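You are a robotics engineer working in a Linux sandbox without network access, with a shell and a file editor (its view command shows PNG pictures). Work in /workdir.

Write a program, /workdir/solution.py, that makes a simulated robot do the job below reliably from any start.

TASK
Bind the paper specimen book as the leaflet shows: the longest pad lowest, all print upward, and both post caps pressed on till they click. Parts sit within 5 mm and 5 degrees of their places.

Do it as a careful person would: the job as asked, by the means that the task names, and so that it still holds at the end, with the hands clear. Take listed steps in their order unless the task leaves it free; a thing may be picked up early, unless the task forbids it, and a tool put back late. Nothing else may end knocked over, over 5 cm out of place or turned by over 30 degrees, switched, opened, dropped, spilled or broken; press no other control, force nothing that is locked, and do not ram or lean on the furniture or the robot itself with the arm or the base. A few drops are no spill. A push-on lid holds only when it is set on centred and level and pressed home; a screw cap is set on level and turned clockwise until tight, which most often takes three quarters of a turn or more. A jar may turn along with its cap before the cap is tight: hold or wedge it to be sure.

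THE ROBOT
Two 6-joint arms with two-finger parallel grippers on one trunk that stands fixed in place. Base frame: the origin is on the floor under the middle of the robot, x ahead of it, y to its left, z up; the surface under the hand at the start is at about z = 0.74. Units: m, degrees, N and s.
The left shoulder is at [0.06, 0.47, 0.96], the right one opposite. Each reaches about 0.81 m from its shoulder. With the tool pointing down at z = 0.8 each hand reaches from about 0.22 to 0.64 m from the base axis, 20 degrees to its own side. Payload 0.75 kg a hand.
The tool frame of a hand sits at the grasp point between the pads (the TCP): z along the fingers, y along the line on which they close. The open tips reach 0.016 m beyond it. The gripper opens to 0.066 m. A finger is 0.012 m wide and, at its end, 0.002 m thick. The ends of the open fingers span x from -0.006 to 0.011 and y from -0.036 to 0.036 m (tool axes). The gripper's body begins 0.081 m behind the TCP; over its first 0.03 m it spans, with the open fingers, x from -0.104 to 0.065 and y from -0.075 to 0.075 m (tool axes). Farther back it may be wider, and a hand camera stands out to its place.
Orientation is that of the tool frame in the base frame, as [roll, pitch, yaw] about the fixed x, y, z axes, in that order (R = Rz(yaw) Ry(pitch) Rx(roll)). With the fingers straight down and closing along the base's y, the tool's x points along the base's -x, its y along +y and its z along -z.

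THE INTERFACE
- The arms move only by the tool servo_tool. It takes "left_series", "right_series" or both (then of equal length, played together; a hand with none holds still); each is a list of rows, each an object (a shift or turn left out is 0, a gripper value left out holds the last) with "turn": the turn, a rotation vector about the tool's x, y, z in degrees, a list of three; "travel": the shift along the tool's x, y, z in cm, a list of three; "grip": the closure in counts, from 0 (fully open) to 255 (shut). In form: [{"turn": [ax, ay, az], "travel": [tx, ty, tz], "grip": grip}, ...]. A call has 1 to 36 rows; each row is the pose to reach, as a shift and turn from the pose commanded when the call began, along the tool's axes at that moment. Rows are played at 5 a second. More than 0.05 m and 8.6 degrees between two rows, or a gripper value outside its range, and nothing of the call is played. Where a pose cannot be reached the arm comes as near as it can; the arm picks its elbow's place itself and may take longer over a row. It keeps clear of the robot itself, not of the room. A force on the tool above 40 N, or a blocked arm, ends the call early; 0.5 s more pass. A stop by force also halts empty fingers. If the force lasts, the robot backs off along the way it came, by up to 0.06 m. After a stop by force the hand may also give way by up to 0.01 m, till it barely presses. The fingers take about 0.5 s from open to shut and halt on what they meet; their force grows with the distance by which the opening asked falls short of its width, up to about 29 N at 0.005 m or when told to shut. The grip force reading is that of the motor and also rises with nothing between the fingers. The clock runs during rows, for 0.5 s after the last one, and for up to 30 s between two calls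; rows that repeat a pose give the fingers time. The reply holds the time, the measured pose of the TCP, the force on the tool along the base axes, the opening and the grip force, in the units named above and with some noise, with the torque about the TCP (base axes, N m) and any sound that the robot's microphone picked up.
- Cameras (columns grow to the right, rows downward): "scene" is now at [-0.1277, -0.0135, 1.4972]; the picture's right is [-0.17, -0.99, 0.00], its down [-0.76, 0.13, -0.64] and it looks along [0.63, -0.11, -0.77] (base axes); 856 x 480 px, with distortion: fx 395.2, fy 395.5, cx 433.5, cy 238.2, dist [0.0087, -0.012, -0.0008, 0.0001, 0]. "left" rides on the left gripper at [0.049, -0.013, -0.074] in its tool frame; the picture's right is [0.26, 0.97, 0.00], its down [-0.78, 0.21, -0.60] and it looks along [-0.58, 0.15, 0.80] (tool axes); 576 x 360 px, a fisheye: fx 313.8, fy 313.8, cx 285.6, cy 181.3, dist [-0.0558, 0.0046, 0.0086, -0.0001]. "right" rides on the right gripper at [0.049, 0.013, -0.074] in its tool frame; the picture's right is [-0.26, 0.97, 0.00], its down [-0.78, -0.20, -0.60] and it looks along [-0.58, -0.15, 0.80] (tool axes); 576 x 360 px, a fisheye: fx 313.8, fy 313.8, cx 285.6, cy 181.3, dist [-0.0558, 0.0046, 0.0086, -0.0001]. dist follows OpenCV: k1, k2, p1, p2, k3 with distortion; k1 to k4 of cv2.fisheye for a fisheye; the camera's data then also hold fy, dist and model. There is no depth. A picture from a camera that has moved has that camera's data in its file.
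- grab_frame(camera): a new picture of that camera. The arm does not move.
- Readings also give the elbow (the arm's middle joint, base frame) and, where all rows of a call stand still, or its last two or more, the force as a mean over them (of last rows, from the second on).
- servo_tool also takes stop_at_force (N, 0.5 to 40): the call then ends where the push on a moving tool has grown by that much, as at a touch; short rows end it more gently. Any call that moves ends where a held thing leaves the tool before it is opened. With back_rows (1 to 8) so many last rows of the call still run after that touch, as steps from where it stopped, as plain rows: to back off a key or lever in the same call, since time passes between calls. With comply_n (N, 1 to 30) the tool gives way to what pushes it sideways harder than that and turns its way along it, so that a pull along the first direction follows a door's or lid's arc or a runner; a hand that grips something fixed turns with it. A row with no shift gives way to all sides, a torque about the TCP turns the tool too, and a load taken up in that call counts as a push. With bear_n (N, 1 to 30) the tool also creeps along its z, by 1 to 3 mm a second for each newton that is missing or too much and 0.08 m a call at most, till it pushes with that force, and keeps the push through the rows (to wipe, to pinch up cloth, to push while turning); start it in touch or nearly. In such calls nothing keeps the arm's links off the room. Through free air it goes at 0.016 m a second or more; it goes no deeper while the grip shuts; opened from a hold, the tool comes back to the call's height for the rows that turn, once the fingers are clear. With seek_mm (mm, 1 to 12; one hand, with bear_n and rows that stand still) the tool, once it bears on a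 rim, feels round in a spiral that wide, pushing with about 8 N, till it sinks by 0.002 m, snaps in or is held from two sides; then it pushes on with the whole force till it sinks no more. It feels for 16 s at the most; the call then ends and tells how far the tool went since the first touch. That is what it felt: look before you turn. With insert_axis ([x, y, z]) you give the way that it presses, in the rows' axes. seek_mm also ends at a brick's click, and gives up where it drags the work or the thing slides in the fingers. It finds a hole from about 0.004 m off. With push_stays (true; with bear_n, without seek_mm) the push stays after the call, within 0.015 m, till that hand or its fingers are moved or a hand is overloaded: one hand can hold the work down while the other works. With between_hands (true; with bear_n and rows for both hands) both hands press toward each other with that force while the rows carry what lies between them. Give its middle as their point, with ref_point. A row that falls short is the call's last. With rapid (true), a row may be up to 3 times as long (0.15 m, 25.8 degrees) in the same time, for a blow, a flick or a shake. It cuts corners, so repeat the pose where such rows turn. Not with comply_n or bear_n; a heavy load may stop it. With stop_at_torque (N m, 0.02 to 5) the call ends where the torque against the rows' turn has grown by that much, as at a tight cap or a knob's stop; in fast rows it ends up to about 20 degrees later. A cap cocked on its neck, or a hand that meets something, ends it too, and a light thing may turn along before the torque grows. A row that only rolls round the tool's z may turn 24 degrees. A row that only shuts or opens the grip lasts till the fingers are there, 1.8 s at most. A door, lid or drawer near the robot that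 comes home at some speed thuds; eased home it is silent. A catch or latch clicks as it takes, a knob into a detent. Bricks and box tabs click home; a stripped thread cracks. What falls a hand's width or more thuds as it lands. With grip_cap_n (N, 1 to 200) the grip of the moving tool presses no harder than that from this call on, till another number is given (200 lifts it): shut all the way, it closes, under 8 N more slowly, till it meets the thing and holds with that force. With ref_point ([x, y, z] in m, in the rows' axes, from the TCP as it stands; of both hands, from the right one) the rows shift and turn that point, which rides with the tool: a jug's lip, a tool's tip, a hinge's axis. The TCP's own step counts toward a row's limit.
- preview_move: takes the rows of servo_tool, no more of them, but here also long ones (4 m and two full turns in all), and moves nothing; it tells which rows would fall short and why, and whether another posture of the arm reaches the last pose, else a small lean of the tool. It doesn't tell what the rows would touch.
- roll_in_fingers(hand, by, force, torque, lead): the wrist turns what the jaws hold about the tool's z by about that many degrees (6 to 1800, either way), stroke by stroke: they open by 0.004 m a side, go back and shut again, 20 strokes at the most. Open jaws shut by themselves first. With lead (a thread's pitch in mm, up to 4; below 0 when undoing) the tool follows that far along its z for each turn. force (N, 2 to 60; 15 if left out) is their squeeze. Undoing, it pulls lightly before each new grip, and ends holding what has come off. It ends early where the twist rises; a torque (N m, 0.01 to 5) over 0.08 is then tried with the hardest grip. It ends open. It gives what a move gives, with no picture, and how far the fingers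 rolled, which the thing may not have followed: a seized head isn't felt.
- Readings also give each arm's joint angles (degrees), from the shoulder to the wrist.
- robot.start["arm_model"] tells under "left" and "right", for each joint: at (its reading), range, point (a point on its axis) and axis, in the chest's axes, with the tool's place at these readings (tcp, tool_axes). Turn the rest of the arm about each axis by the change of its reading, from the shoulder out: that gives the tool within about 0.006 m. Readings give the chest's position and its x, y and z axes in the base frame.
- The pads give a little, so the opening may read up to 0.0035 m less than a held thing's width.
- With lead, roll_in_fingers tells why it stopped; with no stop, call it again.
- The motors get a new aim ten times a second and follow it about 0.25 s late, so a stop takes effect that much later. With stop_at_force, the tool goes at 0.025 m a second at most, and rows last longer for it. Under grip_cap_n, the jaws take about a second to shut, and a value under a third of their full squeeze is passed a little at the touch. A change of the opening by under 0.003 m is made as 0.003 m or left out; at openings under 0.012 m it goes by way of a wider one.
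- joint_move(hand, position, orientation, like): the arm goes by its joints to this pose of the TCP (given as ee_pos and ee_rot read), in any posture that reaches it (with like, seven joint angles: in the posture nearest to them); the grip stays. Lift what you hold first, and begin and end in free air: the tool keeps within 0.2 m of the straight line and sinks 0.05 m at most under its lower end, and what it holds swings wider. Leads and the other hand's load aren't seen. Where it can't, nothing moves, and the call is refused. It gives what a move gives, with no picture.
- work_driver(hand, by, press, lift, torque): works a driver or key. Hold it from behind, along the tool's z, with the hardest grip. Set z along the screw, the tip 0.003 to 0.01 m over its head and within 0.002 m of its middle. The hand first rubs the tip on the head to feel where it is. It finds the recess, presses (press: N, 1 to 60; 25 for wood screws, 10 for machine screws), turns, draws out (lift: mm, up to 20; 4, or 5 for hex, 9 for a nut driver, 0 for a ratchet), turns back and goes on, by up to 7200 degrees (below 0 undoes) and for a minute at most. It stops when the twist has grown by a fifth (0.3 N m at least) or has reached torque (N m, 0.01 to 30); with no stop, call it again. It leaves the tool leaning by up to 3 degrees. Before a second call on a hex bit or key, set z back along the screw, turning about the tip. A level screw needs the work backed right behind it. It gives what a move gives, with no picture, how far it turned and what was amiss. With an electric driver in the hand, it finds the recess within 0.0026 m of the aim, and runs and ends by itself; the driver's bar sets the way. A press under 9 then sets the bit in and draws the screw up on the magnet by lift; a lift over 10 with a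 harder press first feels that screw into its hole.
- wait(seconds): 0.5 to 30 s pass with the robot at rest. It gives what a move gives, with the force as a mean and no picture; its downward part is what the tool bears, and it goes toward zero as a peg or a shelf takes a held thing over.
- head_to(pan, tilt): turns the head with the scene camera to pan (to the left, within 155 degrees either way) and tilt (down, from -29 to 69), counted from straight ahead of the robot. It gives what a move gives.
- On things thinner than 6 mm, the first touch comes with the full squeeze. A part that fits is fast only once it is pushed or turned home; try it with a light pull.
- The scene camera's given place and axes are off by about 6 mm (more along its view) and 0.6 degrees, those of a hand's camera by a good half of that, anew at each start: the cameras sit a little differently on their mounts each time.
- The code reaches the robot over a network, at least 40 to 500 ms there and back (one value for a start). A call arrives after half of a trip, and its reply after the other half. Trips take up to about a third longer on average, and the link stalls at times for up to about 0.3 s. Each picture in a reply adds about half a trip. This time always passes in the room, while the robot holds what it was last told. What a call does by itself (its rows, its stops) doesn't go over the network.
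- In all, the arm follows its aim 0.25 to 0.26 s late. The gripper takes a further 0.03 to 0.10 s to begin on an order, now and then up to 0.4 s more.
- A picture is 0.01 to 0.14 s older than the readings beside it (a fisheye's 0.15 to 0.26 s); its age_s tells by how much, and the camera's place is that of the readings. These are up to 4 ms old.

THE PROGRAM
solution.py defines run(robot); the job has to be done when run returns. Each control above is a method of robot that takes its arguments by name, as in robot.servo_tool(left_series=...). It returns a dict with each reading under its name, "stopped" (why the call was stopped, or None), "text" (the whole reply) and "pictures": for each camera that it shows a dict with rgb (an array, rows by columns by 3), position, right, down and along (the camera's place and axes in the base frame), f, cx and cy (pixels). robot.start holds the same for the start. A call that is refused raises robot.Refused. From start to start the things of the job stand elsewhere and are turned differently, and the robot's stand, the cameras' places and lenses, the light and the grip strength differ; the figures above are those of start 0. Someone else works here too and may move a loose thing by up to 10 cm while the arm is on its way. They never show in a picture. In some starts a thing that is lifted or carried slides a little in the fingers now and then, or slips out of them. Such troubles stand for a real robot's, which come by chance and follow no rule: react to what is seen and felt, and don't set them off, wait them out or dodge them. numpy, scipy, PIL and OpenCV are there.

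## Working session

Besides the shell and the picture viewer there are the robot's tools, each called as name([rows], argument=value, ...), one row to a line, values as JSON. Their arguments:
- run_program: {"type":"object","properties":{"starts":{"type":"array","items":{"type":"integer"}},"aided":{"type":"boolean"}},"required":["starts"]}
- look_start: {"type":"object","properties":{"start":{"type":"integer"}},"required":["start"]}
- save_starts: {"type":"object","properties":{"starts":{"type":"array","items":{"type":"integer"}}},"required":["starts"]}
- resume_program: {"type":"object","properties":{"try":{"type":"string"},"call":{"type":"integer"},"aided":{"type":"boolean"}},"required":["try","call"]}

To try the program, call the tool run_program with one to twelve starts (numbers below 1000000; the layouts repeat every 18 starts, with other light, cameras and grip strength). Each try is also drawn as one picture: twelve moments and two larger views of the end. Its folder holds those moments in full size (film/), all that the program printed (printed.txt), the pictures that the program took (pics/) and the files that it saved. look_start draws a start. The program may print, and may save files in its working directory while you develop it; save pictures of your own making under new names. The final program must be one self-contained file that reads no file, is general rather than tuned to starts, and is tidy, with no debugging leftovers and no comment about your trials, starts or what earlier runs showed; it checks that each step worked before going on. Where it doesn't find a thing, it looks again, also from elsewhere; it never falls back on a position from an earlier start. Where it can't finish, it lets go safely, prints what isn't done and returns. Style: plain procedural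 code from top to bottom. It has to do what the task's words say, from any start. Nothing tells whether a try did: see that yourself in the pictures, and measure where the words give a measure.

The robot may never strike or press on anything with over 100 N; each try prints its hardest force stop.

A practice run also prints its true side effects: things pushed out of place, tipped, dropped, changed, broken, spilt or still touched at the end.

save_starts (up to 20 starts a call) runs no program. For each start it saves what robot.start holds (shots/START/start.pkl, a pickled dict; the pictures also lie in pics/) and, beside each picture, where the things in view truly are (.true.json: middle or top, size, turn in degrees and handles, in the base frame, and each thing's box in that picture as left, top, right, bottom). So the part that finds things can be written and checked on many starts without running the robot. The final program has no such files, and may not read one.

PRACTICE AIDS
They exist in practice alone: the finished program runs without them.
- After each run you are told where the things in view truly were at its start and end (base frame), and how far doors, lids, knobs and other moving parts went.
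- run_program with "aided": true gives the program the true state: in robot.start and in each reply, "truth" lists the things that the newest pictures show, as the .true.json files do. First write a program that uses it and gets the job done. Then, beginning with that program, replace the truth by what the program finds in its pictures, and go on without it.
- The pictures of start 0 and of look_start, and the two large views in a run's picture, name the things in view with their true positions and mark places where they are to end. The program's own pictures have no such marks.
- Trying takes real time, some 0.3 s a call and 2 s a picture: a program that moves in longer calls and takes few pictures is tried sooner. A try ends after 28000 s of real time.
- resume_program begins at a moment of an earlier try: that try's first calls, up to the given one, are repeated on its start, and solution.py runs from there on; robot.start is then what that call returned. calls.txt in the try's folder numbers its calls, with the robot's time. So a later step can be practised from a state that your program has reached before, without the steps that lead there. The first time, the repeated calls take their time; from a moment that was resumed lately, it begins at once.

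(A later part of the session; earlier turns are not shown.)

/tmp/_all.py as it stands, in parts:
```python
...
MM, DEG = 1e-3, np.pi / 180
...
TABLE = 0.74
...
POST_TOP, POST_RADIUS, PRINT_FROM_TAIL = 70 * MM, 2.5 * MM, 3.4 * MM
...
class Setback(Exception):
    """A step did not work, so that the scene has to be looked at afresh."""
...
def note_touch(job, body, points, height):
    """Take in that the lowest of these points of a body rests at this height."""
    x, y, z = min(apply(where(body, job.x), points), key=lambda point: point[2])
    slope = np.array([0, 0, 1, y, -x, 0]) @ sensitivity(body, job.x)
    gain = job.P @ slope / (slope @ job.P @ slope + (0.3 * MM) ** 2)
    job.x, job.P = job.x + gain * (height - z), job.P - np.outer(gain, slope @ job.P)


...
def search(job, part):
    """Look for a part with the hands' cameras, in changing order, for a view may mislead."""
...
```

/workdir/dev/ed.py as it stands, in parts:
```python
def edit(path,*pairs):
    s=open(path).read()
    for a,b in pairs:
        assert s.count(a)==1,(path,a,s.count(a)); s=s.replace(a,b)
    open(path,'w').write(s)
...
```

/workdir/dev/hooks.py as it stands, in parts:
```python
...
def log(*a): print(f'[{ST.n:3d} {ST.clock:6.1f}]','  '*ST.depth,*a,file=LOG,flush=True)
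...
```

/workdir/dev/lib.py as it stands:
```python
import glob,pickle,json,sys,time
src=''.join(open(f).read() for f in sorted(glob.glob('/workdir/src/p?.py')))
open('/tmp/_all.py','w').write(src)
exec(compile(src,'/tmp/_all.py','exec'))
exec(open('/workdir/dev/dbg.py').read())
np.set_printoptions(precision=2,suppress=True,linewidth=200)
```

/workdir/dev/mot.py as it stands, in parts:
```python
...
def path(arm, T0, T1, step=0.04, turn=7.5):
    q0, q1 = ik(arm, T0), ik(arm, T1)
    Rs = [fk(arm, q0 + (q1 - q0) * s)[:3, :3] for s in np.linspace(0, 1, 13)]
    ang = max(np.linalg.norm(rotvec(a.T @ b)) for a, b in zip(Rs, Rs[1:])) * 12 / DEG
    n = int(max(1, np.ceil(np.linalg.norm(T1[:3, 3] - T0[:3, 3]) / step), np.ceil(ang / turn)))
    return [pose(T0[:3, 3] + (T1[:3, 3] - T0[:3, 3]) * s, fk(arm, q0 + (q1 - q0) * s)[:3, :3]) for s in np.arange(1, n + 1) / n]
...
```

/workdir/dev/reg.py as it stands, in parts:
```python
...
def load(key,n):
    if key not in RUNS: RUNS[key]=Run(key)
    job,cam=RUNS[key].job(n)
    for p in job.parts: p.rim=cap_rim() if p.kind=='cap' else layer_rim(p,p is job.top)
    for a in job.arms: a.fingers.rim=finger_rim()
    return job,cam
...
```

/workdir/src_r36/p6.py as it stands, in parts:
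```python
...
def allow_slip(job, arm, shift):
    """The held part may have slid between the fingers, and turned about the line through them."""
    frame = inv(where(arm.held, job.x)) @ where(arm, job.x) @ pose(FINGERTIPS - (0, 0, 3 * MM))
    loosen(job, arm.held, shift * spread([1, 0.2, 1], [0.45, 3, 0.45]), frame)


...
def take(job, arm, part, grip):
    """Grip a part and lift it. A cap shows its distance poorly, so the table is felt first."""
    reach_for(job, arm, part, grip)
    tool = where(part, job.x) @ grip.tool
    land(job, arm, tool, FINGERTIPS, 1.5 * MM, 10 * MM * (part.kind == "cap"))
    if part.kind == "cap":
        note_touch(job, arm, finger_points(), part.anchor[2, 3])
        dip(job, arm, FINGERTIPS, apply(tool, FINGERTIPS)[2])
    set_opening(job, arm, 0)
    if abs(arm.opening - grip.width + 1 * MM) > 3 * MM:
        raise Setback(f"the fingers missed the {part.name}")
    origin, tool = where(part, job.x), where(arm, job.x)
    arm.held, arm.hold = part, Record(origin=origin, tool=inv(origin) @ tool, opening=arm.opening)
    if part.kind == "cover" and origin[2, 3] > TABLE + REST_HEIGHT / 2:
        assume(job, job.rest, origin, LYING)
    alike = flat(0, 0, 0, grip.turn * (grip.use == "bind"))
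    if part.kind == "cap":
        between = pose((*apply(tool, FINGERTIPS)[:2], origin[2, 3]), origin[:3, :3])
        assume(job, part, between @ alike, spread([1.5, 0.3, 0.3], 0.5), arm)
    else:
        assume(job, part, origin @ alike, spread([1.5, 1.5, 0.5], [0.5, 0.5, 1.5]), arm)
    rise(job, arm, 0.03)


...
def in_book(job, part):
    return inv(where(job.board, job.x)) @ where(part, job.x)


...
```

```bash
cd /workdir && export OMP_NUM_THREADS=1 OPENBLAS_NUM_THREADS=1; cat > dev/touch.py <<'EOF'
exec(open('/workdir/dev/rp.py').read())
import re
rows=[]
for f in sorted(sum([glob.glob(f'/workdir/runs/{int(k):03d}_*/log.txt') for k in sys.argv[1:]],[])):
    L=open(f).read().split('\n'); R={n:(name,k,r) for n,name,k,r in pickle.load(open(f[:-7]+'replies.pkl','rb'))}
    for i,l in enumerate(L):
        if ' fit_cap ' in l:
            side=l.split()[-1]
            j=next(j for j in range(i,len(L)) if ' look ' in L[j]); e=re.findall(r'err\[([^\]]*)\]',L[j])
            if len(e)!=2: continue
            a,b=(np.array(x.split(),float) for x in e); h=re.search(r'held \[([^\]]*)\]',L[j+1]).group(1).split()
            n=int([x for x in L[:i] if 'landed' in x][-1][1:4]); g=int(l[1:4])-1
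            z=[R[m][2][side+'_ee_pos'][2]*1e3 for m in (n-2,n-1,n,g)]; F=[R[m][2][side+'_contact_force'][2] for m in (n-1,n)]
            rows.append((a[2]-b[2],z[1]-z[0],z[2]-z[1],z[3]-z[2],F[0],F[1],float(h[2]),f[14:26],n))
A=np.array([r[:7] for r in rows]); print(len(A),'mean',A.mean(0),'std',A.std(0)); print('corr',np.corrcoef(A.T)[0])
for r in sorted(rows)[:4]+sorted(rows)[-16:]: print(*[f'{x:5.1f}' if isinstance(x,float) else x for x in r])
e2=A[:,0]-np.maximum(A[:,2],0); print('with lowest',e2.mean(),e2.std(),np.sort(e2)[[0,1,-3,-2,-1]])
true=A[:,6]-A[:,0]; print('true hang',true.mean(),true.std(),np.sort(true)[[0,1,2,-2,-1]])
EOF
python dev/touch.py 34 35 36 37
```

```text
95 mean [ 1.01 -5.33 -0.    2.49  5.47  5.8  -2.78] std [0.79 1.54 0.35 0.85 3.78 3.63 0.82]
corr [ 1.    0.14  0.29  0.04 -0.12 -0.12 -0.06]
 -1.1  -4.6  -0.1   2.5   9.6  12.0  -2.9 035_start162 366
 -0.2  -7.1   0.1   1.9  11.6   6.5  -2.3 037_start185 347
 -0.1  -7.9   0.0   2.3  17.8  17.2  -2.5 036_start177 346
 -0.1  -2.5  -1.1   3.4   2.3   5.4  -3.5 037_start178 420
  1.7  -5.7   0.0   2.0   9.6  10.8  -2.7 037_start188 399
  1.7  -3.7   0.1   1.7   3.9   4.8  -2.3 035_start158 340
  1.7  -3.4   0.1   1.2   3.4   2.3  -1.6 034_start150 298
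  1.7  -7.2   0.0   3.7   3.4   4.7  -3.7 034_start147 300
  1.8  -5.3  -0.1   1.8   4.5   4.7  -2.0 036_start176 325
  1.8  -4.4  -0.1   3.6   1.5   4.2  -3.9 034_start146 578
  2.0  -5.4   0.0   2.4   7.8   8.7  -2.4 037_start185 401
  2.1  -4.0   0.1   2.8   3.6   4.2  -3.1 036_start154 298
  2.1  -3.6  -0.1   1.8   2.7   3.2  -2.5 036_start175 397
  2.1  -1.9   0.0   3.1   4.6   3.8  -3.2 037_start186 373
  2.5  -3.5   0.1   1.8   8.2   6.8  -2.0 035_start152 372
  2.8  -4.7   0.0   2.7   5.3   6.0  -2.7 035_start159 446
  2.9  -5.1  -1.1   4.3   3.2   3.1  -4.5 035_start161 459
  2.9  -6.6  -0.1   3.1   2.9   5.1  -3.1 034_start141 411
  3.0  -5.2   0.0   1.2  10.3   9.9  -1.7 035_start156 353
  4.0  -5.8   2.5   2.9   4.6   3.4  -3.6 037_start181 363
with lowest 0.9305263157894769 0.7364314645227027 [-1.1 -0.3  2.9  2.9  3. ]
true hang -3.785263157894737 1.174014114597537 [-7.6 -7.4 -6.7 -1.4 -1.2]
```

```bash
cd /workdir && for x in "034_start145 449" "035_start161 379"; do set -- $x; awk -v a=$2 '{n=substr($0,2,3)+0; if(n>=a && n<=a+36) print}' runs/$1/log.txt | grep -E "look|held|landed|push" | sed -E 's/ +/ /g; s/ (white|orang|yello|blue|pink|green|front|spine):[^ ]*//g' | cut -c1-150 | head -17; echo; done; python - <<'EOF'
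import glob,re,collections
c=collections.Counter()
for f in glob.glob('/workdir/runs/03[3-7]_*/log.txt'):
    L=open(f).read().split('\n')
    for i,l in enumerate(L):
        if re.search(r'\]  thread ',l):
            k=next((k for k in range(i+1,len(L)) if re.search(r'\]  (survey|recover)',L[k])),len(L))
            c[sum('come_down' in x for x in L[i:k])]+=1
print('layer attempts',c)
EOF
```

```text
[451 909.6] look *secon:9/./././. *spine:9/9/9/9/. err[-5. 2.1 0.5] yaw161 ttilt0 err[-4.6 1.5 0.2] yaw1 ttilt0
[451 909.6] held [ 1.9 0.1 -2.6 -0.2 -0.3 0.1] in book [13.6 17.5 91.9 -0.2 0. -0.2]
[453 912.6] look *secon:9/./././. err[-5.1 2. 0.6] yaw161 ttilt1
[453 912.6] held [ 1.9 0.1 -2.6 -0.2 -0.2 0.1] in book [ 1.8 18.3 75.9 0.6 -0.4 0.1]
[463 930.7] landed [-2.9 0.5 -0.3] rot [ 0.2 0.4 -0.1] F [1.3, -0.1, 3.1]
[464 930.7] look *secon:8/./././. err[-4.4 2.4 0.6] yaw161 ttilt0
[464 930.7] held [ 1.9 0.1 -2.6 -0.2 -0.2 0.1] in book [-0.7 14. 69.9 -0.2 0.5 -0.2]
[467 934.4] look *secon:9/./././. err[-4.3 2.3 0.6] yaw161 ttilt0
[467 934.4] held [ 1.9 0.1 -2.5 -0.2 -0.2 0.1] in book [-0.8 14.1 69.9 -0.2 0.5 -0.1]
[470 937.4] look *secon:9/./././. *spine:9/9/9/9/. err[-4.3 2.6 0.3] yaw161 ttilt0 err[-4.7 1.6 0.2] yaw1 ttilt0
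[470 937.4] held [ 1.9 0.1 -2.7 -0.2 0.1 0.1] in book [12.3 17.4 88.6 0. -0. 0.3]
[472 940.4] look *secon:9/./././. err[-4.7 2.1 -0.2] yaw161 ttilt1
[472 940.4] held [ 1.9 0.1 -2.7 -0.2 0. 0.1] in book [ 1. 18. 74.1 0.5 -0.5 -0.2]
[474 944.2] landed [-0.8 0.2 -3.3] rot [0.2 0.1 0.2] F [3.0, -2.4, -1.8]
[475 944.2] look *secon:9/./././. err[-4.6 2.3 0.4] yaw161 ttilt0
[475 944.2] held [ 1.9 0.1 -2.6 -0.2 -0.1 0.1] in book [-0.3 16.5 66.7 -0.2 0. -0.3]
[476 946.0] . 5 (0.489,0.218,0.8094,94) F [1.2, -1.8, 3.1] op 0.017 push22

[382 812.9] look *first:9/./././. *spine:9/9/9/9/. err[ 6.3 -2.8 1.5] yaw-6 ttilt0 err[ 6. -2.3 -0. ] yaw0 ttilt0
[382 812.9] held [ 1. 0. -2.3 -0.1 -0.7 -0.1] in book [ 10.3 -17.2 89.9 -0. -0.1 0.1]
[384 816.0] look *first:9/./././. err[ 6. -2.6 0.9] yaw-7 ttilt0
[384 816.0] held [ 1. -0. -2.3 -0.1 -0.7 -0.1] in book [ -1.8 -18.9 74.4 -0.5 -0.2 0.1]
[394 834.3] landed [0.6 1.7 0.5] rot [-0.4 -0.3 -1. ] F [-8.4, 0.0, 0.5]
[395 834.3] look *first:9/./././. err[ 5.9 -2.2 0.3] yaw-6 ttilt0
[395 834.3] held [ 1. -0. -2.3 -0.1 -0.7 -0.1] in book [ 1.9 -17.3 69.7 0.4 -0.5 1.1]
[398 838.1] look *first:9/./././. err[ 6.2 -2.2 0.3] yaw-6 ttilt1
[398 838.1] held [ 1. -0. -2.3 -0.1 -0.7 -0.1] in book [ 1.8 -17.7 69.7 0.5 -0.6 1. ]
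[401 841.0] look *first:9/./././. *spine:9/9/9/9/. err[ 5.9 -2.8 1.1] yaw-6 ttilt0 err[ 6.2 -2.2 -0. ] yaw0 ttilt0
[401 841.0] held [ 1.1 -0. -2.5 -0.1 -0.7 -0.1] in book [ 10.3 -16.5 89.6 0.1 -0.3 0.1]
[403 844.1] look *first:9/./././. err[ 6.5 -2.7 0.3] yaw-6 ttilt1
[403 844.1] held [ 1.1 -0. -2.5 -0.1 -0.6 -0.1] in book [ 0.2 -18. 74.7 -0.6 0.1 -0.1]
[411 858.8] landed [-1. -0.3 -3.9] rot [-0.3 -0.1 0. ] F [-3.7, 0.8, -2.6]
[412 858.8] look *first:9/./././. err[ 5.9 -3.2 0.6] yaw-6 ttilt1
[412 858.8] held [ 1.1 -0. -2.5 -0.1 -0.7 -0.1] in book [ -0.5 -17. 66.1 0.3 -0.3 0.3]
[413 860.7] . 5 (0.566,0.433,0.8085,-90) F [-3.9, 0.1, 4.7] op 0.0168 push22

layer attempts Counter({1: 409, 0: 10, 2: 5})
```

```bash
cd /workdir && cat > /tmp/e.py <<'EOF'
exec(open('/workdir/dev/ed.py').read())
edit('src/p6.py',('''        if part.kind == "cap":
            allow_slip(job, arm, 1)
            note_touch(job, part, [(0, 0, 0)], TABLE + POST_TOP)
''','''        if part.kind == "cap" and abs(in_book(job, part)[2, 3] - POST_TOP) > 1.5 * MM:
            raise Setback(f"the {part.name} sits badly in the fingers")
'''))
EOF
python /tmp/e.py; cat > dev/regrip.py <<'EOF'

_he=has_entered; ST.lied=Counter()
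def has_entered(job,arm):
    r=_he(job,arm)
    if arm.held.kind=='cap' and not job.clicked and ST.lied[arm.held.name]<2:
        ST.lied[arm.held.name]+=1; log('LIE',r); return False
    return r
EOF
dev/mk.sh dev/regrip.py
```

```text
ok
```

run_program(starts=[181,190,191,192], aided=true)

```text
start 181: the program ran to its end; ended at 1164 s after 532 calls; force stops 0; side effects: none; picture: runs/038_start181/film.png
truly, at the start (base frame, m): back board middle [0.494, 0.115, 0.775], turned -89.0 degrees; green paper pad middle [0.367, -0.142, 0.744], turned -86.0 degrees; pink paper pad middle [0.497, 0.349, 0.744], turned -95.0 degrees; blue paper pad middle [0.663, -0.235, 0.744], turned -59.0 degrees; yellow paper pad middle [0.59, 0.201, 0.744], turned -86.0 degrees; orange paper pad middle [0.382, 0.386, 0.744], turned 44.0 degrees; white paper pad middle [0.504, -0.254, 0.744], turned -140.0 degrees; front cover middle [0.385, 0.094, 0.753], turned -116.0 degrees; spine bar middle [0.584, 0.053, 0.744], turned 158.0 degrees; post cap middle [0.446, -0.016, 0.746], turned 13.0 degrees; post cap middle [0.668, 0.243, 0.746], turned 136.0 degrees
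truly, at the end (base frame, m): back board middle [0.488, 0.121, 0.775], turned -87.0 degrees; green paper pad middle [0.487, 0.122, 0.748], turned -87.0 degrees; pink paper pad middle [0.488, 0.132, 0.756], turned -87.0 degrees; blue paper pad middle [0.487, 0.141, 0.764], turned -86.0 degrees; yellow paper pad middle [0.487, 0.151, 0.772], turned -86.0 degrees; orange paper pad middle [0.487, 0.16, 0.78], turned -86.0 degrees; white paper pad middle [0.485, 0.17, 0.788], turned -87.0 degrees; front cover middle [0.485, 0.18, 0.793], turned -86.0 degrees; spine bar middle [0.483, 0.21, 0.799], turned -87.0 degrees; post cap middle [0.466, 0.209, 0.81], turned 165.0 degrees; post cap middle [0.5, 0.211, 0.81], turned 160.0 degrees
Setback: the first cap sits badly in the fingers
Setback: the second cap sits badly in the fingers
The book is bound.

start 190: the program ran to its end; ended at 1103 s after 479 calls; force stops 0; side effects: none; picture: runs/038_start190/film.png
truly, at the start (base frame, m): back board middle [0.444, 0.148, 0.775], turned -94.0 degrees; green paper pad middle [0.33, -0.041, 0.744], turned -92.0 degrees; pink paper pad middle [0.484, 0.368, 0.744], turned -87.0 degrees; blue paper pad middle [0.549, -0.095, 0.744], turned -107.0 degrees; yellow paper pad middle [0.599, 0.32, 0.744], turned -88.0 degrees; orange paper pad middle [0.403, 0.402, 0.744], turned -85.0 degrees; white paper pad middle [0.432, -0.071, 0.744], turned -101.0 degrees; front cover middle [0.355, 0.156, 0.753], turned -96.0 degrees; spine bar middle [0.33, 0.267, 0.744], turned 170.0 degrees; post cap middle [0.57, 0.104, 0.746], turned -73.0 degrees; post cap middle [0.528, 0.069, 0.746], turned -67.0 degrees
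truly, at the end (base frame, m): back board middle [0.431, 0.154, 0.775], turned -88.0 degrees; green paper pad middle [0.432, 0.156, 0.748], turned -88.0 degrees; pink paper pad middle [0.431, 0.165, 0.756], turned -88.0 degrees; blue paper pad middle [0.431, 0.175, 0.764], turned -88.0 degrees; yellow paper pad middle [0.431, 0.184, 0.772], turned -88.0 degrees; orange paper pad middle [0.43, 0.194, 0.78], turned -88.0 degrees; white paper pad middle [0.429, 0.204, 0.788], turned -88.0 degrees; front cover middle [0.429, 0.213, 0.793], turned -88.0 degrees; spine bar middle [0.428, 0.244, 0.799], turned 92.0 degrees; post cap middle [0.445, 0.245, 0.81], turned 23.0 degrees; post cap middle [0.411, 0.244, 0.81], turned -36.0 degrees
Setback: the first cap sits badly in the fingers
Setback: the second cap sits badly in the fingers
The book is bound.

start 191: the program ran to its end; ended at 931 s after 486 calls; force stops 0; side effects: none; picture: runs/038_start191/film.png
truly, at the start (base frame, m): back board middle [0.481, 0.158, 0.775], turned -97.0 degrees; green paper pad middle [0.305, -0.169, 0.744], turned 95.0 degrees; pink paper pad middle [0.443, 0.387, 0.744], turned -103.0 degrees; blue paper pad middle [0.523, -0.081, 0.744], turned -91.0 degrees; yellow paper pad middle [0.591, 0.41, 0.744], turned -119.0 degrees; orange paper pad middle [0.342, 0.403, 0.744], turned -92.0 degrees; white paper pad middle [0.511, -0.243, 0.744], turned 76.0 degrees; front cover middle [0.387, 0.23, 0.753], turned -82.0 degrees; spine bar middle [0.342, 0.098, 0.744], turned 123.0 degrees; post cap middle [0.326, 0.241, 0.746], turned -2.0 degrees; post cap middle [0.409, 0.089, 0.746], turned 57.0 degrees; specimen book leaflet middle [0.731, 0.106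, 0.873], turned -89.0 degrees
truly, at the end (base frame, m): back board middle [0.473, 0.162, 0.775], turned -93.0 degrees; green paper pad middle [0.473, 0.164, 0.748], turned -94.0 degrees; pink paper pad middle [0.474, 0.173, 0.756], turned -93.0 degrees; blue paper pad middle [0.474, 0.183, 0.764], turned -93.0 degrees; yellow paper pad middle [0.475, 0.193, 0.772], turned -94.0 degrees; orange paper pad middle [0.476, 0.202, 0.78], turned -93.0 degrees; white paper pad middle [0.476, 0.211, 0.788], turned -93.0 degrees; front cover middle [0.477, 0.221, 0.793], turned -93.0 degrees; spine bar middle [0.479, 0.252, 0.799], turned 87.0 degrees; post cap middle [0.461, 0.253, 0.81], turned -95.0 degrees; post cap middle [0.495, 0.251, 0.81], turned -49.0 degrees
Setback: the first cap sits badly in the fingers
Setback: the second cap sits badly in the fingers
The book is bound.

start 192: the program ran to its end; ended at 1085 s after 510 calls; force stops 0; side effects: none; picture: runs/038_start192/film.png
truly, at the start (base frame, m): back board middle [0.553, 0.202, 0.775], turned -83.0 degrees; green paper pad middle [0.391, -0.018, 0.744], turned -86.0 degrees; pink paper pad middle [0.433, 0.447, 0.744], turned -90.0 degrees; blue paper pad middle [0.605, -0.064, 0.744], turned -116.0 degrees; yellow paper pad middle [0.537, 0.463, 0.744], turned -68.0 degrees; orange paper pad middle [0.322, 0.518, 0.744], turned -81.0 degrees; white paper pad middle [0.48, 0.021, 0.744], turned -102.0 degrees; front cover middle [0.341, 0.367, 0.753], turned -88.0 degrees; spine bar middle [0.385, 0.287, 0.744], turned -74.0 degrees; post cap middle [0.359, 0.157, 0.746], turned 119.0 degrees; post cap middle [0.32, -0.138, 0.746], turned -158.0 degrees
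truly, at the end (base frame, m): back board middle [0.543, 0.206, 0.775], turned -80.0 degrees; green paper pad middle [0.543, 0.207, 0.748], turned -79.0 degrees; pink paper pad middle [0.541, 0.217, 0.756], turned -80.0 degrees; blue paper pad middle [0.539, 0.226, 0.764], turned -80.0 degrees; yellow paper pad middle [0.537, 0.235, 0.772], turned -79.0 degrees; orange paper pad middle [0.536, 0.245, 0.78], turned -80.0 degrees; white paper pad middle [0.534, 0.254, 0.788], turned -80.0 degrees; front cover middle [0.532, 0.264, 0.793], turned -80.0 degrees; spine bar middle [0.526, 0.294, 0.799], turned -80.0 degrees; post cap middle [0.543, 0.297, 0.81], turned 101.0 degrees; post cap middle [0.51, 0.291, 0.81], turned -96.0 degrees; cover rest middle [0.341, 0.367, 0.746], turned -88.0 degrees
Setback: the first cap sits badly in the fingers
Setback: the second cap sits badly in the fingers
The book is bound.
```

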